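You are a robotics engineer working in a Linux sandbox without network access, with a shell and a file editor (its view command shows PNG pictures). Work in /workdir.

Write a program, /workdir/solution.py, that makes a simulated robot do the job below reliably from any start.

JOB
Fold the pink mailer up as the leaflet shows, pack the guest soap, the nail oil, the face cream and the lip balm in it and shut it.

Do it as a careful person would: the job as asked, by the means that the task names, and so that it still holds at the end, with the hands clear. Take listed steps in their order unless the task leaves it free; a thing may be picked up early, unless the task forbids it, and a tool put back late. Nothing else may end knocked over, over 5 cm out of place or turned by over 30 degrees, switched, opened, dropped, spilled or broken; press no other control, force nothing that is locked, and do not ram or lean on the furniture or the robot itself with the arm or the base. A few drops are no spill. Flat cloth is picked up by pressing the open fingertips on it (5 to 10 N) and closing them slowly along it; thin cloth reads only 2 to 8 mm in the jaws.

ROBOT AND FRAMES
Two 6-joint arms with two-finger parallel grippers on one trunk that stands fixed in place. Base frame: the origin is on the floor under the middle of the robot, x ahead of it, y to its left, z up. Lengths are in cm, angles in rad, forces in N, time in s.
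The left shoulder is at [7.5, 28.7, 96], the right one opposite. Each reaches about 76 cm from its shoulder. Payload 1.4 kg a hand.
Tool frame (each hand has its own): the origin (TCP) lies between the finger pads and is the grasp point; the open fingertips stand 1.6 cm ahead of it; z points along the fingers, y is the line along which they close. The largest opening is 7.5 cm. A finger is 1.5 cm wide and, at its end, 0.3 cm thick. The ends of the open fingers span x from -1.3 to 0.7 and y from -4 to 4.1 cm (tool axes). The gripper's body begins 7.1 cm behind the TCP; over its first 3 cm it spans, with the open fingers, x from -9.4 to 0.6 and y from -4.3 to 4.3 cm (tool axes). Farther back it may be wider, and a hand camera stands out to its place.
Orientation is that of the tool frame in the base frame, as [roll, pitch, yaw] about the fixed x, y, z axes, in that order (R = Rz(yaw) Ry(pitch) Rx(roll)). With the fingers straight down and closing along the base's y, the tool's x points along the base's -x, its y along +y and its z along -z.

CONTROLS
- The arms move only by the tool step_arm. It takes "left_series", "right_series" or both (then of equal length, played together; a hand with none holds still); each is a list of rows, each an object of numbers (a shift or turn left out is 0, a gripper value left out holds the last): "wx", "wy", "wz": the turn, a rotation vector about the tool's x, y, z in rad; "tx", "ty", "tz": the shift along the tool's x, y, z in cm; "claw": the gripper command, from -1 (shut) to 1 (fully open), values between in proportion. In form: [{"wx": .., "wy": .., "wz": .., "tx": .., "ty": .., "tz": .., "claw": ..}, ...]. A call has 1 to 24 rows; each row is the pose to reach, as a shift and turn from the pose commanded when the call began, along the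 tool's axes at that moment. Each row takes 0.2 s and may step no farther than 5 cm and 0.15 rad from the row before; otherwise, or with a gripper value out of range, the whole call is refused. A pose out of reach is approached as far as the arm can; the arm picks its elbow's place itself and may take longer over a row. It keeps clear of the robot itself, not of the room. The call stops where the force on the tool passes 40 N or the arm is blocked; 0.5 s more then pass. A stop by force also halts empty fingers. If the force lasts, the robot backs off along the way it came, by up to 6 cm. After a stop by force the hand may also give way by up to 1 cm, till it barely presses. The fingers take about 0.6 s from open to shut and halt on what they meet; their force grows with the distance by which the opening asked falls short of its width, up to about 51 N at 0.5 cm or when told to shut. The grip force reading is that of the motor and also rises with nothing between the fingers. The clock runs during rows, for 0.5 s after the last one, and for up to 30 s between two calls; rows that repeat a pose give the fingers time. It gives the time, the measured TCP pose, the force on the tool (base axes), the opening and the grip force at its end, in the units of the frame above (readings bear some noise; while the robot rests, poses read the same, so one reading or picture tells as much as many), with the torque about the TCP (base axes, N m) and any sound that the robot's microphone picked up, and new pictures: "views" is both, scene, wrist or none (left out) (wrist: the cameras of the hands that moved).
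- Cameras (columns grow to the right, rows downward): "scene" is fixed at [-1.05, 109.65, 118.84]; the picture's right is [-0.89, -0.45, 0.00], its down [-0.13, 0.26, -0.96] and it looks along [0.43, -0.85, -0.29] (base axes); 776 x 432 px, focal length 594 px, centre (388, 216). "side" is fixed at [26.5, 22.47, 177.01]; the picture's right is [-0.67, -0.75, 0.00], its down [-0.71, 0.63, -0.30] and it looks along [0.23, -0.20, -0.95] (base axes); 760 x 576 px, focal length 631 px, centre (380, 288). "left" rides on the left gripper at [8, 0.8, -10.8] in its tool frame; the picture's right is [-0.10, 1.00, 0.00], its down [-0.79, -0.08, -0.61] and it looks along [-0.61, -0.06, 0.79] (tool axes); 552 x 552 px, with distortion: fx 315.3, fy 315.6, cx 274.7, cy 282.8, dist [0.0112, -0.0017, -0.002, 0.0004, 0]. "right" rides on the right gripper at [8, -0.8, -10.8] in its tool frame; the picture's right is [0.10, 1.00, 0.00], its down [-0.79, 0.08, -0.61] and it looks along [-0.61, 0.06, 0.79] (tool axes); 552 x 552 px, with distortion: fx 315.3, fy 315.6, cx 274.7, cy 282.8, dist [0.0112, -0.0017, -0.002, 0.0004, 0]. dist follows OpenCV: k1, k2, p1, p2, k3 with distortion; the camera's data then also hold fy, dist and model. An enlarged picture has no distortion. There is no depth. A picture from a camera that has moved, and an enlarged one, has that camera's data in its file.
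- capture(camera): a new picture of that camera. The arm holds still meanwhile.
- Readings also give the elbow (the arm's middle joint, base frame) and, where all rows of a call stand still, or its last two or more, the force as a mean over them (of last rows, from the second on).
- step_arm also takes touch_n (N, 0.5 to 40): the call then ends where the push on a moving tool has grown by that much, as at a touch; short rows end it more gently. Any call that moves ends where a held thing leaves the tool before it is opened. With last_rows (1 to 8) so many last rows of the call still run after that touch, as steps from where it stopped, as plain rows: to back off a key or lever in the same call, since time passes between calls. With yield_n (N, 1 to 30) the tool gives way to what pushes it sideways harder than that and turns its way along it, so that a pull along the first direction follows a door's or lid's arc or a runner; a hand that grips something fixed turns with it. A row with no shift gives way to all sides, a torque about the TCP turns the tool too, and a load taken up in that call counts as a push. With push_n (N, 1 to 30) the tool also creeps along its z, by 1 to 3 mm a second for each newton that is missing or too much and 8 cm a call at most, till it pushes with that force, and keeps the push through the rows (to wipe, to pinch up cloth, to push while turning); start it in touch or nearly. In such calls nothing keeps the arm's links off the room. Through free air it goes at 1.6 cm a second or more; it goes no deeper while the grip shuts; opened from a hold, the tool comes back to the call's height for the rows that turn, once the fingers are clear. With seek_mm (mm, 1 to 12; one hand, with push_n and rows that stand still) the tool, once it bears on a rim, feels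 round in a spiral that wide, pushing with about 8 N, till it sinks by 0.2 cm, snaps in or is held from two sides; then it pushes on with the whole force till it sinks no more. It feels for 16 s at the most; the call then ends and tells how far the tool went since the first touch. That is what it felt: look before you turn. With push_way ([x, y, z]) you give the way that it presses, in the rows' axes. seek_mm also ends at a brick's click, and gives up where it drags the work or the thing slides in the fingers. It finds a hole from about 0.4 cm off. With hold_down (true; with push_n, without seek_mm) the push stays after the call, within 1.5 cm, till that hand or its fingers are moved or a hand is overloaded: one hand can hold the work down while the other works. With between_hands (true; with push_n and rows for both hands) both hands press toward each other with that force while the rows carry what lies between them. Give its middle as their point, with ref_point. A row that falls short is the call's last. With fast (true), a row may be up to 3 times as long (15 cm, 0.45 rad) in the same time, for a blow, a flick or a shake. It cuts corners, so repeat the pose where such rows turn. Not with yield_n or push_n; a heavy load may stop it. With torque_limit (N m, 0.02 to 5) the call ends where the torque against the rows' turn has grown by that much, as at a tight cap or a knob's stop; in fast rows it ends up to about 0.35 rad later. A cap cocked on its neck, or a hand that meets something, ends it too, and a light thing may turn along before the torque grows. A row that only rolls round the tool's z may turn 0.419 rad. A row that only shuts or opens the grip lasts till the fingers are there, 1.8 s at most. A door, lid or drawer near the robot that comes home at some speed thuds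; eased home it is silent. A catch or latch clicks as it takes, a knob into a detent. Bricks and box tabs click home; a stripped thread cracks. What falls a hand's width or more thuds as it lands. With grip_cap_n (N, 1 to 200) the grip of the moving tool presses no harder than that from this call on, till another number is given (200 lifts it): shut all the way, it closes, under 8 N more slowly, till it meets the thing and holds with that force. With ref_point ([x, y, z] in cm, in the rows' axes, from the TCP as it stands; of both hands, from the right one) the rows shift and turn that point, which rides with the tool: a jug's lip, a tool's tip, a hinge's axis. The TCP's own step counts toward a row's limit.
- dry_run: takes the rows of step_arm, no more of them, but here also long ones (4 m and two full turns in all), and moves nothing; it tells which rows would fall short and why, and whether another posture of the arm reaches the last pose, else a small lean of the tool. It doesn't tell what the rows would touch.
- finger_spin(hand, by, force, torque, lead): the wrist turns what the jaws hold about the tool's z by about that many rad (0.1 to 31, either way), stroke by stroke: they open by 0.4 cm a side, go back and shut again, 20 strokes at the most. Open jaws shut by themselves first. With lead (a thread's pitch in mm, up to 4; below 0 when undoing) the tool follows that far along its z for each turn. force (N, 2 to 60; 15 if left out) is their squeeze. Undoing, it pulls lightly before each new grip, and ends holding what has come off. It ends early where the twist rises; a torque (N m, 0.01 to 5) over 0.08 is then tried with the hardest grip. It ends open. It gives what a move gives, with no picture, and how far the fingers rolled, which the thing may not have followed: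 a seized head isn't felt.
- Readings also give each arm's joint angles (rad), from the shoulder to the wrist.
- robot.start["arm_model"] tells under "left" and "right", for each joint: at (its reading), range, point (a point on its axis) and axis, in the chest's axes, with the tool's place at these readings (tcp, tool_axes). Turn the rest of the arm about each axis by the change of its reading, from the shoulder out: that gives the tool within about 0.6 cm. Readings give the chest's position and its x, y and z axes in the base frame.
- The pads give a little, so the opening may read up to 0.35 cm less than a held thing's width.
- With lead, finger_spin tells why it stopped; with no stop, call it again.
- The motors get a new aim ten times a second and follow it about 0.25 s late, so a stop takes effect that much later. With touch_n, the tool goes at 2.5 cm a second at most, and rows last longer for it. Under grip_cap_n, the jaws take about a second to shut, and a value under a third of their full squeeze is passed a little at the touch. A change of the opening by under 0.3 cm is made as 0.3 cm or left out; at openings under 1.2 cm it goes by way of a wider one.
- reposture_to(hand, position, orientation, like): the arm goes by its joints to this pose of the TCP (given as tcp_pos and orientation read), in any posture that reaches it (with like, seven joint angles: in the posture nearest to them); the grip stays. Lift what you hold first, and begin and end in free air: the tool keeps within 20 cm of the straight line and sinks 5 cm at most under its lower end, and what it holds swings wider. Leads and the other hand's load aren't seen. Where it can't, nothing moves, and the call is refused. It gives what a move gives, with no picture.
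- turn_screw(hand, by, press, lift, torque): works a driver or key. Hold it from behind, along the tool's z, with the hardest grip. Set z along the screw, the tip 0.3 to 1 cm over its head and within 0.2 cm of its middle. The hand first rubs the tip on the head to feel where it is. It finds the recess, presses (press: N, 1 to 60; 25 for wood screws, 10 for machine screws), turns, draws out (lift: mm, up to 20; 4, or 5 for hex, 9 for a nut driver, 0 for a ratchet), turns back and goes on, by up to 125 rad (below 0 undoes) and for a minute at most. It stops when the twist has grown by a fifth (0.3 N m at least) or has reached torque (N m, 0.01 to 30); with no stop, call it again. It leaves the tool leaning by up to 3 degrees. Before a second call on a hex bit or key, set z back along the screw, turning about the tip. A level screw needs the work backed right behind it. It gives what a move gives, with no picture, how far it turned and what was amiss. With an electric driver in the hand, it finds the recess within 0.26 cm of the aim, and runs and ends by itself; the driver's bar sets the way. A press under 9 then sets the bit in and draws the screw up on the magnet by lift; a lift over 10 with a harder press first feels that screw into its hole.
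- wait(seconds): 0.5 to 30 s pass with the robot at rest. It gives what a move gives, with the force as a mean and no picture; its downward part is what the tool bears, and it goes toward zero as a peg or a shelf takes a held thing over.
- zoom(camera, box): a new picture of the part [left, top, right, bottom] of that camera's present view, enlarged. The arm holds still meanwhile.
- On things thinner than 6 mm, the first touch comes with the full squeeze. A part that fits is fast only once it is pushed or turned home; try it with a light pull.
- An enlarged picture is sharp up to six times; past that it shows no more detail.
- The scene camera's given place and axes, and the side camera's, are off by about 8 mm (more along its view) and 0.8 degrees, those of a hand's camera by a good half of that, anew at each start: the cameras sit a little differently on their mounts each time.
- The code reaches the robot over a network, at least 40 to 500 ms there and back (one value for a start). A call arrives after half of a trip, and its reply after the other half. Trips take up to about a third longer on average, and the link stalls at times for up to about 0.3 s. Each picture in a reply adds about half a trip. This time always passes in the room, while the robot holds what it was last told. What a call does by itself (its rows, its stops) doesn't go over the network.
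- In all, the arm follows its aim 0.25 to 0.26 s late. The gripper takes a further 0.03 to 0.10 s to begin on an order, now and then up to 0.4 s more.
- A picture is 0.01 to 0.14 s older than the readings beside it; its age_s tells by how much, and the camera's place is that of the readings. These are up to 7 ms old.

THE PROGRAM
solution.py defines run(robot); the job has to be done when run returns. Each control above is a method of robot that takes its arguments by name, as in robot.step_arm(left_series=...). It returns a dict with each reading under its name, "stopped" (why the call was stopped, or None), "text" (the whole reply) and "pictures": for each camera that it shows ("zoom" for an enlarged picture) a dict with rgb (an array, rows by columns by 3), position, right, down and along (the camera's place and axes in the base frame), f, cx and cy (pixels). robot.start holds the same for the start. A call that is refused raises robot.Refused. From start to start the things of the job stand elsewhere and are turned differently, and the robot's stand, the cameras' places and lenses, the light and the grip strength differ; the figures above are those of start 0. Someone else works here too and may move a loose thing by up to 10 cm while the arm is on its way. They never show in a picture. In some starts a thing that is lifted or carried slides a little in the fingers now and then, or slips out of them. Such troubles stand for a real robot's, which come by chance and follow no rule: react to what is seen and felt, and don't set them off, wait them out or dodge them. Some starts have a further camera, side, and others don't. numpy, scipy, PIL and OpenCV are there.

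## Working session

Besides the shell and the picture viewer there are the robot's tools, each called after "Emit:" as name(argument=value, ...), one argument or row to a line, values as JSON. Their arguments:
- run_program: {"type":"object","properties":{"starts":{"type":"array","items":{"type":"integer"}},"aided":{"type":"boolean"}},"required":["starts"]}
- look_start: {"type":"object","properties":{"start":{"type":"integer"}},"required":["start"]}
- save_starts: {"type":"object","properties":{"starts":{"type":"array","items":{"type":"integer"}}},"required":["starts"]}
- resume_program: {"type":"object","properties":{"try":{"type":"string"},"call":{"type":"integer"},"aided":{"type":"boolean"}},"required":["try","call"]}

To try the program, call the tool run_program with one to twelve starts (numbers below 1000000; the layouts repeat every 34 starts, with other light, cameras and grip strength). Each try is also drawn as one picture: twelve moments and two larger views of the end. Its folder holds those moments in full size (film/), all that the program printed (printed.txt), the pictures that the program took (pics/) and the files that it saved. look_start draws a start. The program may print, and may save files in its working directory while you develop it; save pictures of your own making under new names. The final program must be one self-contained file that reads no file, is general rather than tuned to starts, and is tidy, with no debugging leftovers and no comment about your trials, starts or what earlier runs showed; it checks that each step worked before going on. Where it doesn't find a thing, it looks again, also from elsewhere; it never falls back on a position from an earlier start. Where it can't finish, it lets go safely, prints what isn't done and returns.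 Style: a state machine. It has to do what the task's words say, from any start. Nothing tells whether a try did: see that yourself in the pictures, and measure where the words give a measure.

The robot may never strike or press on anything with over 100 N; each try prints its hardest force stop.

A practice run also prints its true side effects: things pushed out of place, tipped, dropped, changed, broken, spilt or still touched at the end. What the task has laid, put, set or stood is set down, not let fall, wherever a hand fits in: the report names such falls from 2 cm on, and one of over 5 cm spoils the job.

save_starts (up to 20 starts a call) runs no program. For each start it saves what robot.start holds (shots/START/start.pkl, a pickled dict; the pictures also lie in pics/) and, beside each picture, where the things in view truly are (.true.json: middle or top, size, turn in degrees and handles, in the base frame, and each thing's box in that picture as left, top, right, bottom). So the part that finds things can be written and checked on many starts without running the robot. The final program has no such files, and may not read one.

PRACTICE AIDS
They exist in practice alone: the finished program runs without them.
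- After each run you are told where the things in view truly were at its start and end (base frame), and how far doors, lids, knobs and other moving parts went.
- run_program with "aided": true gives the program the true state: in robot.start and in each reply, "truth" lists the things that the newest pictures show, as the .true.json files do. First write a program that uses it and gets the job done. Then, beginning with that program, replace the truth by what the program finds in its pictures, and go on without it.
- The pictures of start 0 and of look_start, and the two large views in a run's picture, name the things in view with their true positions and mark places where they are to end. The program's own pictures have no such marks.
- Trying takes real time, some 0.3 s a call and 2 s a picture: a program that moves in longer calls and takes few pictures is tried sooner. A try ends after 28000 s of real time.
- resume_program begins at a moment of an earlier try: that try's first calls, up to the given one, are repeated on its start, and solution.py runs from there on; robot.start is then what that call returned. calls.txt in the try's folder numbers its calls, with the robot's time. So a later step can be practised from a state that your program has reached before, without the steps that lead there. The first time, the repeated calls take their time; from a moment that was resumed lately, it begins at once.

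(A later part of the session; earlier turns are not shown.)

```bash
cd /workdir && cat src/c_vision.py src/c_wares.py
```

```text
# ---------------------------------------------------------------- seeing

def disc(radius):
    return cv2.getStructuringElement(cv2.MORPH_ELLIPSE, (2 * radius + 1, 2 * radius + 1))


def grown(mask, radius):
    return cv2.dilate(mask.astype(np.uint8), disc(radius)) > 0


def opened(mask, radius):
    return cv2.morphologyEx(mask.astype(np.uint8), cv2.MORPH_OPEN, disc(radius)) > 0


def sample(image, pixels, outside=0.0):
    """Reads an image between its pixels."""
    if pixels.size == 0:
        return np.zeros(pixels.shape[:-1] + image.shape[2:], np.float32)
    chart = pixels.reshape(len(pixels), -1, 2).astype(np.float32)
    read = cv2.remap(np.asarray(image, np.float32), chart, None, cv2.INTER_LINEAR, borderValue=[outside] * 3)
    return read.reshape(pixels.shape[:-1] + image.shape[2:])


def tints(rgb):
    """Red against green, blue against green, and brightness."""
    smooth = cv2.GaussianBlur(rgb.astype(np.float32), (0, 0), 1.0) + 2
    return np.log(smooth[..., 0] / smooth[..., 1]), np.log(smooth[..., 2] / smooth[..., 1]), smooth.mean(2)


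class WhiteBalance:
    """Takes a camera's colour cast from the grey table, which fills most of its pictures."""

    def __init__(self):
        self.counts = np.zeros((30, 50))

    def correct(self, rgb):
        red, blue, light = tints(rgb)
        lit = (light > 90) & (light < 235)
        self.counts += np.histogram2d(red[lit], blue[lit], self.counts.shape, [[-0.17, 0.13], [-0.25, 0.25]])[0]
        i, j = np.unravel_index(cv2.GaussianBlur(self.counts, (0, 0), 1.5).argmax(), self.counts.shape)
        return rgb * np.exp([0.165 - 0.01 * i, 0, 0.245 - 0.01 * j]).astype(np.float32)


class View:
    """A hand camera's picture, without distortion and colour cast, and the camera's true pose."""

    def __init__(self, picture, balance, hand, q, way, pose, robot_balls):
        self.hand, self.q, self.way, self.pose = hand, q, way, pose
        self.focal = picture['f']
        self.centre = np.array([picture['cx'], picture['cy']]) - 0.5
        lens = np.array([[self.focal, 0, self.centre[0]], [0, picture.get('fy', self.focal), self.centre[1]], [0, 0, 1]])
        plain = lens.copy()
        plain[1, 1] = self.focal
        rgb = cv2.undistort(np.ascontiguousarray(picture['rgb']), lens, np.array(picture.get('dist', np.zeros(5))), None, plain)
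        self.rgb = balance.correct(rgb)
        self.smooth = cv2.GaussianBlur(self.rgb, (0, 0), 0.7)
        red, blue, light = tints(self.rgb)
        robot = np.zeros(light.shape, np.uint8)
        for pixel, depth, radius in zip(*self.project(robot_balls[:, :3]), robot_balls[:, 3]):
            if depth > 3:
                cv2.circle(robot, tuple(int(c) for c in pixel), int(self.focal * radius / depth), 1, -1)
        self.pink = (red > 0.12) & (blue > -0.1) & (blue < 0.75 * red) & (light > np.where(robot, 65, 30))
        self.wood = (red > 0.06) & (blue < -0.17) & (light > 60)
        self.hidden = grown((opened((light < 80) & ~self.pink, 4) | (rgb.max(2) == 0) | (robot > 0)) & ~self.pink, 3)
        self.evidence = np.where(self.pink, 1.0, self.hidden - 1.0)[::2, ::2]

    def project(self, points):
        local = (points - self.pose[:3, 3]) @ self.pose[:3, :3]
        return local[..., :2] / np.maximum(local[..., 2:], 0.01) * self.focal + self.centre, local[..., 2]

    def on_level(self, pixels, height):
        """Where the rays through these pixels meet a level plane."""
        rays = np.c_[(pixels - self.centre) / self.focal, np.ones(len(pixels))] @ self.pose[:3, :3].T
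        return self.pose[:3, 3] + rays * (height - self.pose[2, 3]) / np.minimum(rays[:, 2:], -1e-3)

    def from_above(self, image, outside=0.0):
        """The image laid on the table's grid."""
        return sample(image, self.project(GRID)[0], outside)


GRID = np.stack(np.meshgrid(np.arange(0.0, 105), np.arange(-70.0, 85), [TABLE], indexing='ij'), -1)[:, :, 0]


def find_flat_blank(views):
    """The place of the flat blank that fits the pink in the views best, and the share of it that is seen."""
    pink = sum(view.from_above(view.pink) for view in views)
    seen = sum(1 - view.from_above(view.hidden, 1.0) for view in views)
    evidence = np.pad((2 * pink - seen) / np.maximum(seen, 1), 29).astype(np.float32)
    patch = np.stack(np.meshgrid(np.arange(-29.0, 30), np.arange(-29.0, 30), [0.0], indexing='ij'), -1)[:, :, 0]
    best = (-1.0, None)
    for yaw in np.arange(-180, 180, 3) * DEG:
        shape = (panel_at(patch @ turn(EZ, yaw)[:3, :3]) != 255).astype(np.float32)
        score = cv2.matchTemplate(evidence, shape, cv2.TM_CCORR) / shape.sum()
        cell = np.unravel_index(score.argmax(), score.shape)
        if score[cell] > best[0]:
            best = (score[cell], np.array([*GRID[cell][:2], yaw]))
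    return best[1], best[0]


def card_hits(frames, eye, points):
    """For each panel, at which fraction of the way from the eye to each point the ray meets it; inf if not."""
    back = inv(frames)
    start, end = apply(back, eye[None]), apply(back, points)
    fraction = start[..., 2] / (start[..., 2] - end[..., 2] + 1e-9)
    meets = panel_at(start + fraction[..., None] * (end - start)) == np.arange(len(frames))[:, None]
    return np.where(meets & (fraction > 0), fraction, np.inf)


class Edges:
    """The points of the mailer's edges that a view should show."""

    def __init__(self, mailer, view):
        self.frames = mailer.frames()
        eye = view.pose[:3, 3]
        frames = self.frames[RIM_PANEL]
        point = apply(frames, RIM_POINT[:, None])[:, 0]
        outward, normal = np.einsum('nij,nj->ni', frames[:, :3, :3], RIM_OUT), frames[:, :3, 2]
        across = unit(np.cross(point - eye, np.cross(normal, outward)))
        across *= np.sign((across * outward).sum(1))[:, None]
        normal = normal * np.sign(((eye - point) * normal).sum(1))[:, None]
        point = point + CARD / 2 * np.where(RIM_CUT[:, None], normal, across)
        pixel, depth = view.project(point)
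        cut = RIM_CUT & (-CARD * (across * normal).sum(1) * view.focal > 1.5 * depth)
        shown = (depth > 3) & (sample(view.hidden, pixel, 1.0) < 0.01)
        point, across, pixel, depth, panel, cut = (a[shown] for a in (point, across, pixel, depth, RIM_PANEL, cut))
        reach = np.linalg.norm(point - eye, axis=1)
        inside = card_hits(self.frames, eye, point - 0.12 * across)
        inside[panel, np.arange(len(panel))] = np.inf
        beside = card_hits(self.frames, eye, point + across * (4.5 * depth / view.focal)[:, None])
        outline, behind = np.isinf(beside.min(0)), self.frames[beside.argmin(0)]
        stands_out = (np.abs(((point - behind[:, :3, 3]) * behind[:, :3, 2]).sum(1)) > 0.6) & (beside.min(0) > 1)
        shown = ((inside.min(0) - 1) * reach > -0.3) & (outline | stands_out)
        self.point, self.across, self.pixel, self.panel, self.outline, self.cut = (
            a[shown] for a in (point, across, pixel, panel, outline, cut))
        step = (view.project(self.point + 0.01 * self.across)[0] - self.pixel) / 0.01
        self.scale, self.normal = np.linalg.norm(step, axis=1), unit(step)

    def profiles(self, image, offsets, outside=0.0):
        return sample(image, self.pixel[:, None] + offsets[:, None] * self.normal[:, None], outside)

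    def contrast(self, change):
        """The card's pink ends at its outline and at its grey cut faces; elsewhere only the brightness changes."""
        return np.where((self.outline | self.cut)[:, None], change @ [0.9, -1.5, 0.6], np.abs(change.mean(2)))

    def support(self, view, slack):
        """How clearly each edge shows within so many pixels of its place, from 0 to 1."""
        colours = self.profiles(view.smooth, np.arange(-slack - 1.0, slack + 2))
        clear = colours.mean((1, 2)) * np.where(self.outline | self.cut, 0.07, 0.12) + 3
        return np.clip(1.5 * self.contrast(colours[:, :-2] - colours[:, 2:]).max(1) / clear - 0.5, 0, 1)

    def search(self, view, reach):
        """How many pixels outward each edge truly lies, and which of them were found."""
        rows = np.arange(len(self.pixel))
        if reach > 4:
            offsets = np.arange(-reach - 4.0, reach + 5)
            pink = self.profiles(view.pink, offsets)
            bare = 1 - pink - 3 * self.profiles(view.hidden, offsets, 1.0)
            n = len(offsets)
            step = sum(pink[:, 4 - k:n - 4 - k] + bare[:, 4 + k:n - 4 + k] for k in range(1, 5)) / 8
            best = (step - 0.15 * np.abs(offsets[4:-4]) / reach).argmax(1)
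            return offsets[4:-4][best], self.outline & (step[rows, best] > 0.8)
        offsets = np.arange(-reach - 2, reach + 2.01, 0.25)
        colours = ndimage.gaussian_filter1d(self.profiles(view.rgb, offsets), 2.5, axis=1)
        step = self.contrast(colours[:, :-8] - colours[:, 8:])
        weight = np.maximum(step - 0.7 * step.max(1, keepdims=True), 1e-9)
        found = (weight * offsets[4:-4]).sum(1) / weight.sum(1)
        return found, (step.max(1) > 8) & (np.abs(found) < reach)

    def slopes(self, mailer, view):
        """How the edges move in the picture with the mailer's place, its creases and the camera's pose."""
        pull = self.across * self.scale[:, None]
        moment = np.cross(self.point, pull)
        axes = np.einsum('nij,nj->ni', self.frames[:, :3, :3], CREASE_AXIS)
        pivots = apply(self.frames, CREASE_AT[:, None])[:, 0]
        by_crease = (moment @ axes.T - pull @ np.cross(axes, pivots).T) * (1.0 * MOVES_WITH[self.panel] - MOVES_WITH[NAMES.index(mailer.lying)])
        by_place = np.c_[pull[:, :2], np.cross(self.point - mailer.pose[:3, 3], pull)[:, 2]]
        by_camera = -np.c_[pull @ view.pose[:3, :3], np.cross(self.point - view.pose[:3, 3], pull) @ view.pose[:3, :3]]
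        return np.c_[by_place, by_crease], by_camera


def locate_camera(mailer, view):
    """The camera's pose in the frame of a mailer of known shape and its information matrix, or None."""
    for reach in (40, 30, 20, 14, 8, 5, 3, 3, 3):
        edges = Edges(mailer, view)
        miss, found = edges.search(view, reach)
        if found.sum() < 50:
            return None
        miss, slopes = miss[found], edges.slopes(mailer, view)[1][found]
        noise = reach / 3 if reach > 4 else 0.5
        damping = np.diag([1, 1, 1, 100, 100, 100]) * (1 if reach > 10 else 0.01)
        change = np.zeros(6)
        for _ in range(4):
            weighted = slopes.T / (noise**2 + (miss - slopes @ change)**2)
            information = weighted @ slopes
            change = np.linalg.solve(information + damping, weighted @ miss)
        view.pose = view.pose @ nudge(change)
    if (np.abs(miss - slopes @ change) < 0.8).sum() < 0.7 * len(found):
        return None
    return inv(mailer.pose) @ view.pose, information


def refine(mailer, views, spread, reaches=(12, 8, 5, 3, 3, 2)):
    """Fits place and creases, whose errors have about this spread, to the edges in the views."""
    spread = np.r_[spread, np.tile([0.05] * 3 + [0.12 * DEG] * 3, len(views))]
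    total, count = np.zeros(len(spread)), 3 + len(NAMES)
    for reach in reaches:
        misses, rows = [], []
        for k, view in enumerate(views):
            edges = Edges(mailer, view)
            miss, found = edges.search(view, reach)
            slopes = np.zeros((len(miss), len(spread)))
            slopes[:, :count], slopes[:, count + 6 * k:count + 6 * k + 6] = edges.slopes(mailer, view)
            misses.append(miss[found])
            rows.append(slopes[found])
        miss, slopes, change = np.concatenate(misses), np.concatenate(rows), np.zeros(len(spread))
        for noise in np.array([3, 2, 1, 1]) * (reach / 3 if reach > 4 else 0.5):
            weighted = slopes.T / (noise**2 + (miss - slopes @ change)**2) / 4
            information = weighted @ slopes + np.diag(spread**-2.0)
            change = np.linalg.solve(information, weighted @ miss - total / spread**2)
        total[:count] += change[:count]
        mailer = Mailer(mailer.place + change[:3], mailer.angles + change[3:count], mailer.lying)
    return mailer, np.sqrt(np.diag(inv(information)))[:count]


def overlap(mailer, view):
    """The area of pink within the mailer's silhouette, less the area that is seen not to be pink."""
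    silhouette = np.zeros(view.evidence.shape, np.uint8)
    for frame, outline in zip(mailer.frames(), OUTLINES):
        pixels = np.clip(view.project(apply(frame, outline))[0], -5000, 5000)
        cv2.fillPoly(silhouette, [np.round(4 * pixels).astype(np.int32)], 1, shift=3)
    return view.evidence[silhouette > 0].sum() * (2 * 35 / view.focal)**2


def agreement(mailer, views, slack=1):
    """How well the mailer's silhouette and edges, give or take so many pixels, match the views."""
    total = 0.0
    for view in views:
        edges = Edges(mailer, view)
        total += (edges.support(view, slack) - 0.45).sum() + overlap(mailer, view)
    return total


def variants(mailer, name):
    """The mailer with one crease at other angles; a side flap also curls, and the lid also keeps its slope."""
    if 'outer' in name:
        curls = ((0, 0), (12, 10), (28, 22), (35, 45), (38, 70), (55, 63), (62, 110), (75, 104), (93, 86))
        names = [name.replace('outer', part) for part in FLAP]
        changes = [dict(zip(names, (angle, *curl))) for angle in range(0, 91, 6) for curl in curls if angle >= sum(curl) / 2 - 30]
    else:
        changes = [{name: angle} for angle in range(0, 113, 4)]
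    return [mailer.changed(change, lying=mailer.lying) for change in changes]


def fit_shape(mailer, views, loose):
    """Fits the mailer to the views; the loose creases may be at any angle, the others only on good evidence."""
    def settled(shape):
        spread = np.r_[1.0, 1.0, 4 * DEG, [(6 if name in loose else 2.5) * DEG for name in NAMES]]
        shape = refine(shape, views, spread, (8, 5, 3, 3, 2))[0]
        return agreement(shape, views), shape

    score, mailer = settled(mailer)
    for name in [name for name in [*loose, *NAMES[1:]] if name.split()[-1] not in FLAP[1:]]:
        options = variants(mailer, name)
        option = options[np.argmax([agreement(option, views, 2) for option in options])]
        if np.abs(option.angles - mailer.angles).max() > 3 * DEG:
            merit, option = settled(option)
            if merit > score + (2 if name in loose else 10):
                score, mailer = merit, option
    return mailer


class Calibration:
    """Fits the errors of both arms to views of the flat blank, which may lie elsewhere from view to view."""

    def __init__(self, models):
        self.models = models
        self.views, self.poses, self.weights, self.spots = [], [], [], []
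        self.places = []

    def add(self, view, moved=False):
        """Takes in a view; tells whether it showed the blank well enough."""
        place, share = find_flat_blank([view])
        located = locate_camera(Mailer(place), view) if share > 0.3 else None
        if located is None:
            view.pose = self.models[view.hand].camera(view.q, view.way)
            return False
        scatter = 9 * inv(located[1]) + np.diag([0.03] * 3 + [0.1 * DEG] * 3)**2
        self.views.append(view)
        self.poses.append(located[0])
        self.weights.append(inv(np.linalg.cholesky(scatter)))
        self.spots.append(self.spots[-1] + moved if self.spots else 0)
        best = self._fit(np.array(self.spots))
        if best[0] > 60 + 12 * len(self.views):
            order = np.arange(len(self.spots))
            splits = [self._fit(self.spots + (order >= k)) for k in order[1:] if self.spots[k] == self.spots[k - 1]]
            best = min([best] + [fit for fit in splits if fit[0] < 0.6 * best[0]], key=lambda fit: fit[0])
        self.misfit, self.spots, self.places, errors = best
        for model, found in zip(self.models.values(), errors):
            model.errors = found
        for seen in self.views:
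            seen.pose = self.models[seen.hand].camera(seen.q, seen.way)
        return True

    def count(self, hand):
        return sum(view.hand == hand for view in self.views)

    def _fit(self, spots):
        poses, weights = np.array(self.poses), np.array(self.weights)
        q, way = np.array([v.q for v in self.views]), np.array([v.way for v in self.views])
        own = [np.array([v.hand == hand for v in self.views]) for hand in self.models]

        def unpack(x):
            return ArmModel.USUAL + ArmModel.SPREAD * x[:72].reshape(2, 36), x[72:].reshape(-1, 3)

        def cameras(errors):
            result = np.zeros_like(poses)
            for model, rows, guess in zip(self.models.values(), own, errors):
                result[rows] = model.camera(q[rows], way[rows], guess)
            return result

        def misses(x):
            errors, places = unpack(x)
            six = as_six(inv(on_table(places)[spots] @ poses) @ cameras(errors))
            return np.r_[np.einsum('nij,nj->ni', weights, six).ravel(), x[:72]]

        blanks = cameras([ArmModel.USUAL] * 2) @ inv(poses)
        firsts = blanks[np.searchsorted(spots, np.arange(spots[-1] + 1))]
        x = np.r_[np.zeros(72), np.c_[firsts[:, :2, 3], np.arctan2(firsts[:, 1, 0], firsts[:, 0, 0])].ravel()]
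        for _ in range(3):
            miss = misses(x)
            slopes = np.array([misses(x + step) - miss for step in 1e-5 * np.eye(len(x))]).T / 1e-5
            x = x - np.linalg.lstsq(slopes, miss, rcond=None)[0]
        errors, places = unpack(x)
        return (misses(x)**2).sum(), [int(spot) for spot in spots], places, errors


# ---------------------------------------------------------------- the goods

BOARD = 0.6


@dataclasses.dataclass(eq=False)
class Good:
    """A thing to pack, and the tints of its top. The pose is that of its foot; once packed, in the mailer's frame."""
    name: str
    size: tuple
    red: tuple
    blue: tuple
    pose: np.ndarray = None
    packed: bool = False

    @property
    def round(self):
        return self.size[0] == self.size[1]

    def rim(self, margin=0.0):
        """Points around the top, so far outside it."""
        angles = np.arange(7.5, 360, 15) * DEG
        ring = np.c_[np.cos(angles), np.sin(angles)]
        ring = ring if self.round else ring / np.abs(ring).max(1, keepdims=True)
        return np.c_[ring * (np.array(self.size[:2]) / 2 + margin), np.full(len(ring), self.size[2])]

    def beside(self, points):
        """How far points are from the good when seen from above."""
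        level = np.abs(apply(inv(self.pose), points)[..., :2])
        return np.linalg.norm(level, axis=-1) - self.size[0] / 2 if self.round else (level - np.array(self.size[:2]) / 2).max(-1)

    def distance(self, points):
        return np.maximum(self.beside(points), points[..., 2] - self.pose[2, 3] - self.size[2])

    def tinted(self, colours):
        red, blue = (np.log((colours[..., k] + 2) / (colours[..., 1] + 2)) for k in (0, 2))
        return (red > self.red[0]) & (red < self.red[1]) & (blue > self.blue[0]) & (blue < self.blue[1])

    def match(self, view, poses):
        """For each pose, how well the view shows the top's tint and edge there, from 0 to 1."""
        pixels = [view.project(apply(poses, self.rim(margin)))[0] for margin in (-0.5, -0.22, 0.22)]
        top, inner, outer = (sample(view.smooth, ring) for ring in pixels)
        edge = np.minimum(np.abs(np.log((inner + 5) / (outer + 5))).max(-1) / 0.25, 1)
        return (self.tinted(top) * (0.3 + 0.7 * edge * self.tinted(inner)) * (1 - sample(view.hidden, pixels[2], 1.0))).mean(-1)

    def find(self, views, near, radius, foot, random):
        """The pose within a radius at which the views show the good best, and its worst match; `foot` gives the ground's height."""
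        pixels = np.argwhere((self.tinted(views[-1].smooth) & ~views[-1].hidden)[::3, ::3])[:, ::-1] * 3
        points = views[-1].on_level(pixels, TABLE + BOARD + self.size[2])
        points = np.r_[points[np.linalg.norm((points - near)[:, :2], axis=1) < radius], [near]]
        places = np.c_[np.resize(points[:, :2], (np.clip(len(points), 4000, 30000), 2))]
        places = np.c_[places, random.uniform(0, np.pi, len(places))]
        for spread in (0.5, 0.3, 0.15, 0):
            poses = shift(z=foot(places)) @ on_table(places)
            matches = np.array([self.match(view, poses) for view in views])
            order = np.argsort(-matches.sum(0))
            best = places[order[:1 if spread > 0.2 else 20]].mean(0)
            places = best + random.normal(0, [spread, spread, spread / 3], (600, 3))
        return shift(z=foot(places)[0]) @ on_table(best), matches[:, order[0]].min()


def list_goods():
    return [Good('guest soap', (5.4, 3.4, 2.0), (-0.7, -0.11), (-0.5, 0.02)),
            Good('nail oil', (5.6, 2.4, 2.4), (-0.7, 0.03), (0.15, 0.8)),
            Good('face cream', (3.6, 3.6, 2.6), (-0.09, 0.12), (-0.16, 0.13)),
            Good('lip balm', (3.4, 3.4, 1.7), (0.0, 0.55), (-4.0, -0.58))]
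```

```bash
cd /workdir && cat src/d_room.py src/e_rig.py
```

```text
# ---------------------------------------------------------------- keeping clear

def _hand_balls():
    """Balls that cover a hand: x, y, z and radius in the tool frame, and the finger (-1, 0, 1) that carries each."""
    finger = ((0.15, 0.15, (0.45, -0.45)), (1.0, 0.25, (0.35, -1.1)), (2.0, 0.35, (0.25, -0.75, -1.75)),
              (3.0, 0.52, (0.1, -1.1, -2.3)), (4.0, 0.75, (-0.15, -1.5, -2.95)), (5.5, 1.1, (-0.5, -2.5, -4.5)),
              (7.0, 1.4, (-0.8, -3.2, -5.6, -8.0)))
    balls = [(x, side * radius, TIP - back, radius, side) for back, radius, xs in finger for x in xs for side in (-1, 1)]
    balls += [(x, y, -8.3, 1.5, 0) for x in (-1, -4.4, -7.8) for y in (-2.9, 0, 2.9)]
    balls += [(-4.4, 0, -12, 3.0, 0), (-4.4, 0, -16.6, 3.3, 0), (8.7, 0, -11.7, 1.7, 0), (5.5, 0, -11.5, 1.0, 0),
              (2.5, 0, -11.5, 1.0, 0)]
    return np.array(balls)


HAND_BALLS = _hand_balls()
WRIST_BALLS = np.array([(6.7, 0, -7.6, 3.7), (6.4, 0, -4.5, 3.2)])
FOREARM_BALLS = np.array([(25, 0, 5.7, 5.2), (20.5, 0, 5.8, 5.2), (15, 0, 5, 5.7), (9, 0, 4.5, 6.8), (2.5, 0, 4.5, 8.4),
                          (-0.5, 0, 0, 6.8)])
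UPPER_BALLS = np.array([(0, 0, 0, 6), (0, 0, 7, 5), (0, 0, 13, 4.5), (0, 0, 19, 4.5)])
BALL_RADII = np.r_[HAND_BALLS[:, 3], WRIST_BALLS[:, 3], FOREARM_BALLS[:, 3], UPPER_BALLS[:, 3]]
BEHIND_TIP = np.r_[TIP - HAND_BALLS[:, 2], [20] * len(WRIST_BALLS), [30] * len(FOREARM_BALLS), [60] * len(UPPER_BALLS)]


def hand_balls(pose, opening):
    return apply(pose, HAND_BALLS[:, :3] + np.asarray(opening, float)[..., None, None] / 2 * HAND_BALLS[:, 4:] * EY)


def arm_balls(model, q, opening):
    """The middles of the balls that cover an arm."""
    links = model.links(q)
    return np.concatenate([hand_balls(links[5], opening), apply(links[3], WRIST_BALLS[:, :3]),
                           apply(links[2], FOREARM_BALLS[:, :3]), apply(links[1], UPPER_BALLS[:, :3])], -2)


def _outer_balls():
    """Enough of the balls to tell how near two arms are."""
    middles, chosen = hand_balls(np.eye(4), WIDE), []
    for k in np.argsort(-HAND_BALLS[:, 3], kind='stable'):
        if all(np.linalg.norm(middles[k] - middles[j]) + HAND_BALLS[k, 3] - HAND_BALLS[j, 3] > 2.5 for j in chosen):
            chosen.append(k)
    return np.r_[chosen, 0, 1, len(HAND_BALLS):len(BALL_RADII)]


OUTER_BALLS = _outer_balls()


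def gap_between(balls, others):
    """For each posture of one arm, its smallest gap to the other arm in any of its postures."""
    balls, others, radii = balls[..., OUTER_BALLS, :], others[..., OUTER_BALLS, :].reshape(-1, 3), BALL_RADII[OUTER_BALLS]
    apart = np.unique(np.round(others / 1.5) @ [1e6, 1e3, 1] + np.resize(radii, len(others)) / 10, return_index=True)[1]
    distance = (cdist(balls.reshape(-1, 3), others[apart]) - radii[apart % len(radii)]).min(1)
    return (distance.reshape(balls.shape[:-1]) - radii).min(-1)


def body_gap(balls):
    """For each posture of an arm, its smallest gap to the robot's platform, its mast and its own upper arm."""
    x, y, z = np.moveaxis(balls, -1, 0)
    platform = np.hypot(np.maximum(x - 15.5, 0), np.maximum(np.abs(z - 86) - 4, 0))
    shoulder, upward = balls[..., -4:-3, :], unit(balls[..., -1:, :] - balls[..., -4:-3, :])
    along = np.clip(((balls - shoulder) * upward).sum(-1, keepdims=True), 0, UPPER_ARM)
    upper_arm = np.linalg.norm(balls - shoulder - along * upward, axis=-1) - 5.5
    return (np.minimum(np.hypot(x + 1, y) - 4, np.where(BEHIND_TIP < 30, np.minimum(platform, upper_arm), 99)) - BALL_RADII).min(-1)


def grid_cells(points):
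    cell = np.clip(np.round(np.nan_to_num(points[..., :2]) - GRID[0, 0, :2]), 0, np.array(GRID.shape[:2]) - 1).astype(int)
    return cell[..., 0], cell[..., 1]


class Room:
    """What stands on and around the table, as heights over its grid."""

    def __init__(self):
        self.free = np.zeros(GRID.shape[:2], bool)
        self.set_heights(np.where(GRID[..., 0] > 64, 30.0, 3.5))

    def set_heights(self, heights):
        self.heights = heights.astype(np.float32)
        self.near = np.array([cv2.dilate(self.heights, disc(radius)) for radius in range(11)])

    def gaps(self, balls):
        """How far each ball is above what lies under it."""
        under = self.near[(np.ceil(BALL_RADII + 0.6).astype(int), *grid_cells(balls))]
        return np.where(BEHIND_TIP > 30, np.inf, balls[..., 2] - BALL_RADII - TABLE - under)

    def conflicts(self, mailer, places, margin=2, overhang=4.0):
        """For each place, how many points of the mailer would meet something there or lack the table's support."""
        points = apply(on_table(places) @ inv(mailer.pose), mailer.points()[::5])
        base = apply(on_table(places), OUTLINES[0])
        meets = points[..., 2] < TABLE + 1.2 * self.near[(margin, *grid_cells(points))] - 1
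        meets |= (points[..., 0] < 17) & (points[..., 2] > 81)
        return meets.sum(-1) + 20 * (self.depth[grid_cells(base)] < -overhang).sum(-1)

    def survey(self, views, mailer):
        """Maps the bare table, its front edge and the board from views of the flat blank and its surroundings."""
        blank = panel_at(apply(inv(mailer.pose), GRID)) != 255
        beside = grown(blank, 2) & ~blank
        table, wood = np.zeros((2, *blank.shape))
        for view in views:
            red, blue, light = tints(view.rgb)
            even = ndimage.gaussian_gradient_magnitude(np.log(light), 1.2) < 0.018
            patches, count = ndimage.label(opened((np.abs(red) < 0.09) & (np.abs(blue) < 0.11) & even & ~view.hidden, 2))
            pixels = view.project(GRID)[0]
            patches = ndimage.map_coordinates(patches, [pixels[..., 1], pixels[..., 0]], order=0)
            table += (patches > 0) & (np.bincount(patches[beside], minlength=count + 1) > 8)[patches]
            wood += view.from_above(view.wood)
        rows = np.flatnonzero((table > 0).any(0))
        ys, nearest = GRID[0, rows, 1], GRID[(table[:, rows] > 0).argmax(0), 0, 0]
        slopes, starts = np.meshgrid(np.arange(-0.35, 0.35, 0.005), np.arange(12, 45, 0.25))
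        behind = nearest - starts[..., None] - slopes[..., None] * ys
        best = ((np.abs(behind) < 0.7).sum(-1) - (behind < -1).sum(-1)).argmax()
        self.depth = GRID[..., 0] - starts.flat[best] - slopes.flat[best] * GRID[..., 1] + 1.0
        self.free = ~grown(~grown((table > 0) | blank, 2), 2) & (self.depth > 0)
        self.free |= grown(self.free, 4) & (self.depth >= 0) & (self.depth < 5) & ~grown(opened((wood > 0.5) & (self.depth > 3), 2), 2)
        low = self.free | (self.depth < 28) | grown(ndimage.binary_fill_holes(grown(opened(wood > 0.5, 1), 1)), 3)
        heights = np.minimum(3.5 + 2 * ndimage.distance_transform_edt(~low), 30)
        self.set_heights(np.where(self.depth < 0, -5, np.where(self.free, 0, heights)))


# ---------------------------------------------------------------- moving

class Arm:
    """One arm's model and what it was last told."""

    def __init__(self, hand, start):
        self.hand = hand
        self.read(start)
        picture = start['pictures'][hand]
        camera = shift(*picture['position'])
        camera[:3, :3] = Rotation.from_matrix(np.array([picture[k] for k in ('right', 'down', 'along')]).T).as_matrix()
        self.model = ArmModel(hand, inv(tool_pose(hand, self.q)) @ camera)
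        self.balance = WhiteBalance()
        self.lags = [np.array([0.25, 0.84, 0.49, 0.55, 0.46, 0.44]) * DEG]
        self.opening = self.jaws
        self.forget_aim()

    def read(self, reply):
        pose = shift(*reply[f'{self.hand}_tcp_pos'])
        pose[:3, :3] = Rotation.from_euler('xyz', reply[f'{self.hand}_orientation']).as_matrix()
        self.q = joint_angles(self.hand, pose)
        if np.isnan(self.q).any():
            self.q = np.delete(reply[f'{self.hand}_joint angles'], 2)
        self.jaws = reply[f'{self.hand}_opening']

    def forget_aim(self):
        self.aim, self.told, self.way, self.adrift = self.q, self.q, np.zeros(6), True

    @property
    def pose(self):
        return self.model.tool(self.q, self.way)

    def loaded_pose(self, force):
        return self.model.tool(self.q - UNREAD_GIVE * yielding(self.hand, self.q, force), self.way)

    @property
    def aimed_pose(self):
        return self.model.tool(self.aim)

    def balls(self):
        return arm_balls(self.model, self.q, self.jaws)

    def orders(self, path):
        """The angles to ask for along a path: each joint is led by as much as its friction holds it back."""
        lead = np.median(self.lags, 0) - self.model.errors[ArmModel.BACKLASH]
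        orders = []
        for q in path:
            self.way = np.where(np.abs(q - self.aim) > 2e-4, np.sign(q - self.aim), self.way)
            self.aim = q
            orders.append(np.clip(q + lead * self.way, JOINT_LOW + 0.01, JOINT_HIGH - 0.01))
        return np.array(orders)


def strides(poses):
    """The shift and the turn from each pose to the next."""
    six = as_six(inv(poses[:-1]) @ poses[1:])
    return np.linalg.norm(six[:, :3], axis=1), np.linalg.norm(six[:, 3:], axis=1)


def subdivided(rows, counts):
    """The rows after the first, with each step cut into so many equal ones."""
    return np.concatenate([np.linspace(a, b, int(n) + 1)[1:] for a, b, n in zip(rows[:-1], rows[1:], counts)])


class Rig:
    """Moves the arms along true poses and takes views."""

    def __init__(self, robot):
        self.robot = robot
        self.arms = {hand: Arm(hand, robot.start) for hand in SIDE}
        self.room = Room()
        self.random = np.random.default_rng(0)
        self.reply = robot.start
        self.carrying, self.clicks = False, 0

    def note(self, reply):
        self.reply = reply
        self.clicks += sum(line.count('click') for line in reply['text'].splitlines() if line.startswith('heard'))
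        for arm in self.arms.values():
            arm.read(reply)

    def view(self, hand, picture=None):
        arm = self.arms[hand]
        picture = picture or self.robot.capture(camera=hand)['pictures'][hand]
        balls = np.r_[np.c_[arm.balls(), BALL_RADII + 0.35][BEHIND_TIP < 10],
                      np.c_[self.arms[OTHER[hand]].balls(), BALL_RADII + 0.5]]
        return View(picture, arm.balance, hand, arm.q, arm.way, arm.model.camera(arm.q, arm.way), balls)

    def wait(self, seconds):
        self.note(self.robot.wait(seconds=float(seconds)))

    def play(self, paths):
        """Runs paths of rows (six joint angles and the opening), one for each hand that moves."""
        length, orders = max(len(path) for path in paths.values()), {}
        for hand, path in paths.items():
            path = np.asarray(path)[np.minimum(np.arange(length), len(path) - 1)]
            if joint_room(path[:, :6]).min() < -0.03:
                raise Trouble(f'the {hand} arm cannot reach')
            orders[hand] = np.c_[self.arms[hand].orders(path[:, :6]), path[:, 6]]
        orders = {hand: orders.get(hand, np.tile([*arm.told, arm.opening], (length, 1))) for hand, arm in self.arms.items()}
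        while any(len(rows) for rows in orders.values()):
            orders = self.step(orders)

    def step(self, orders):
        """Makes one call out of the first of these orders and returns those that are left."""
        orders = {hand: np.r_[[[*self.arms[hand].told, self.arms[hand].opening]], rows] for hand, rows in orders.items()}
        far, turned = np.max([strides(tool_pose(hand, rows[:, :6])) for hand, rows in orders.items()], 0)
        orders = {hand: subdivided(rows, np.ceil(np.maximum(far / 4.6, turned / 0.14) + 1e-6)) for hand, rows in orders.items()}
        series, done = {}, 24
        for hand, rows in orders.items():
            arm, rows = self.arms[hand], rows[:done]
            moves = as_six(inv(tool_pose(hand, arm.told)) @ tool_pose(hand, rows[:, :6]))
            claws = np.clip(2 * rows[:, 6] / WIDE - 1, -1, 1)
            series[f'{hand}_series'] = [dict(zip(('tx', 'ty', 'tz', 'wx', 'wy', 'wz', 'claw'), map(float, row)))
                                        for row in np.c_[moves, claws]]
            arm.told, arm.opening = rows[-1, :6], rows[-1, 6]
        self.note(self.robot.step_arm(**series))
        if self.reply['stopped'] or 'hand out of reach' in self.reply['text']:
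            lost_touch = re.search(r'row (\d+).*held thing left', self.reply['stopped'] or '')
            if self.carrying or not lost_touch:
                for arm in self.arms.values():
                    arm.forget_aim()
                raise Trouble(f'a move was cut short: {self.reply["stopped"] or "out of reach"}')
            done = int(lost_touch[1]) - 1
            for arm in self.arms.values():
                arm.told = arm.q
        return {hand: rows[done:] for hand, rows in orders.items()}

    def clearance(self, hand, q, opening, mailer=None):
        """For each posture, the smallest gap to the room, the other arm and the card."""
        balls = arm_balls(self.arms[hand].model, q, opening)
        gap = np.min([self.room.gaps(balls).min(-1), body_gap(balls), gap_between(balls, self.arms[OTHER[hand]].balls()) - 1.5], 0)
        if mailer is not None:
            gap = np.minimum(gap, (mailer.distance(balls) - BALL_RADII).min(-1))
        return gap

    def detour(self, hand, ends, size):
        """Random postures between two ends: the hand draws back from each, and swings out by about this much."""
        model = self.arms[hand].model
        up, back = self.random.uniform(0, [[8], [10]], (2, 2)) * self.random.integers(0, 2, (2, 2))
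        drawn = shift(z=up) @ model.tool(ends) @ shift(z=-back)
        near = model.joints(drawn)
        far = model.joints(shift(*size * (self.random.normal(0, 6, (2, 3)) + [-5, 3 * SIDE[hand], 7]).T) @ drawn)
        far = far + self.random.uniform(0, 0.4) * (far[::-1] - far) * self.random.integers(0, 2, (2, 1))
        vias = np.r_[near[:1], far, near[1:]]
        return np.r_[ends[:1], np.clip(vias[np.isfinite(vias).all(1)], JOINT_LOW + 0.06, JOINT_HIGH - 0.06), ends[1:]]

    def route(self, hand, goal, opening, mailer=None, margin=1.5):
        """A path of joint angles through free air to the goal."""
        if joint_room(goal) < 0:
            raise Trouble(f'the {hand} arm cannot reach')
        ends = np.array([self.arms[hand].aim, goal])
        end_gaps = self.clearance(hand, ends, opening, mailer)
        best, shortest, attempts = None, np.inf, 1500
        for attempt in itertools.takewhile(lambda count: count < attempts, itertools.count()):
            stops = self.detour(hand, ends, self.random.uniform(0, min(0.4 + attempt / 40, 1.8))) if attempt else ends
            fine = np.r_[stops[:1], subdivided(stops, [12] * (len(stops) - 1))]
            far, turned = strides(tool_pose(hand, fine))
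            time = np.r_[0, np.cumsum(np.maximum(far / 3.0, turned / 0.11) + 1e-6)]
            if time[-1] < shortest:
                ticks = np.linspace(0, time[-1], 2 * int(np.ceil(time[-1])) + 1)
                path = np.array([np.interp(ticks, time, column) for column in fine.T]).T
                needed = np.minimum(margin, np.minimum(end_gaps[0] + 0.3 * ticks, end_gaps[1] + 0.3 * ticks[::-1]) - 0.3)
                if (self.clearance(hand, path, opening, mailer) >= needed).all():
                    best, shortest, attempts = path[2::2], time[-1], min(attempts, attempt + 25 * bool(attempt))
        if best is None:
            raise Trouble(f'the {hand} arm finds no free way')
        return best

    def travel(self, hand, goal, opening=None, mailer=None, margin=1.5):
        opening = self.arms[hand].opening if opening is None else opening
        path = self.route(hand, goal, opening, mailer, margin)
        path = np.r_[path, path[-1:]]
        self.play({hand: np.c_[path, np.full(len(path), opening)]})
        self.anchor(hand)

    def anchor(self, hand):
        """Rows count from the pose last commanded; after one fell short, that pose is set anew."""
        arm = self.arms[hand]
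        if arm.adrift:
            pose = tool_pose(hand, arm.told)
            with contextlib.suppress(self.robot.Refused):
                self.note(self.robot.reposture_to(
                    hand=hand, position=pose[:3, 3].tolist(), like=np.insert(arm.told, 2, 0).tolist(),
                    orientation=Rotation.from_matrix(pose[:3, :3]).as_euler('xyz').tolist()))
                arm.adrift = False

    def viewpoints(self, hand, target, distances, mailer=None, margin=4.0, count=1500):
        """Free postures from which the hand's camera sees the target over the fingers."""
        model = self.arms[hand].model
        bearing = np.arctan2(target[1] - 30 * SIDE[hand], target[0] - 6)
        pitch, lean, roll = self.random.uniform([-60, -40, -100], [25, 40, 100], (count, 3)).T * DEG
        tools = turn(EZ, bearing) @ turn(EY, pitch) @ turn(EX, lean) @ turn(EZ, roll) @ DOWN
        sight = self.random.uniform(*distances, (count, 1)) * unit(np.array([0, -0.25, 1]))
        aimed = apply(tools @ model.camera_mount, sight[:, None])[:, 0]
        q = model.joints(shift(*(target - aimed).T) @ tools)
        q = q[ease(q) > 0.1]
        return q[self.clearance(hand, q, WIDE, mailer) > margin]
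```

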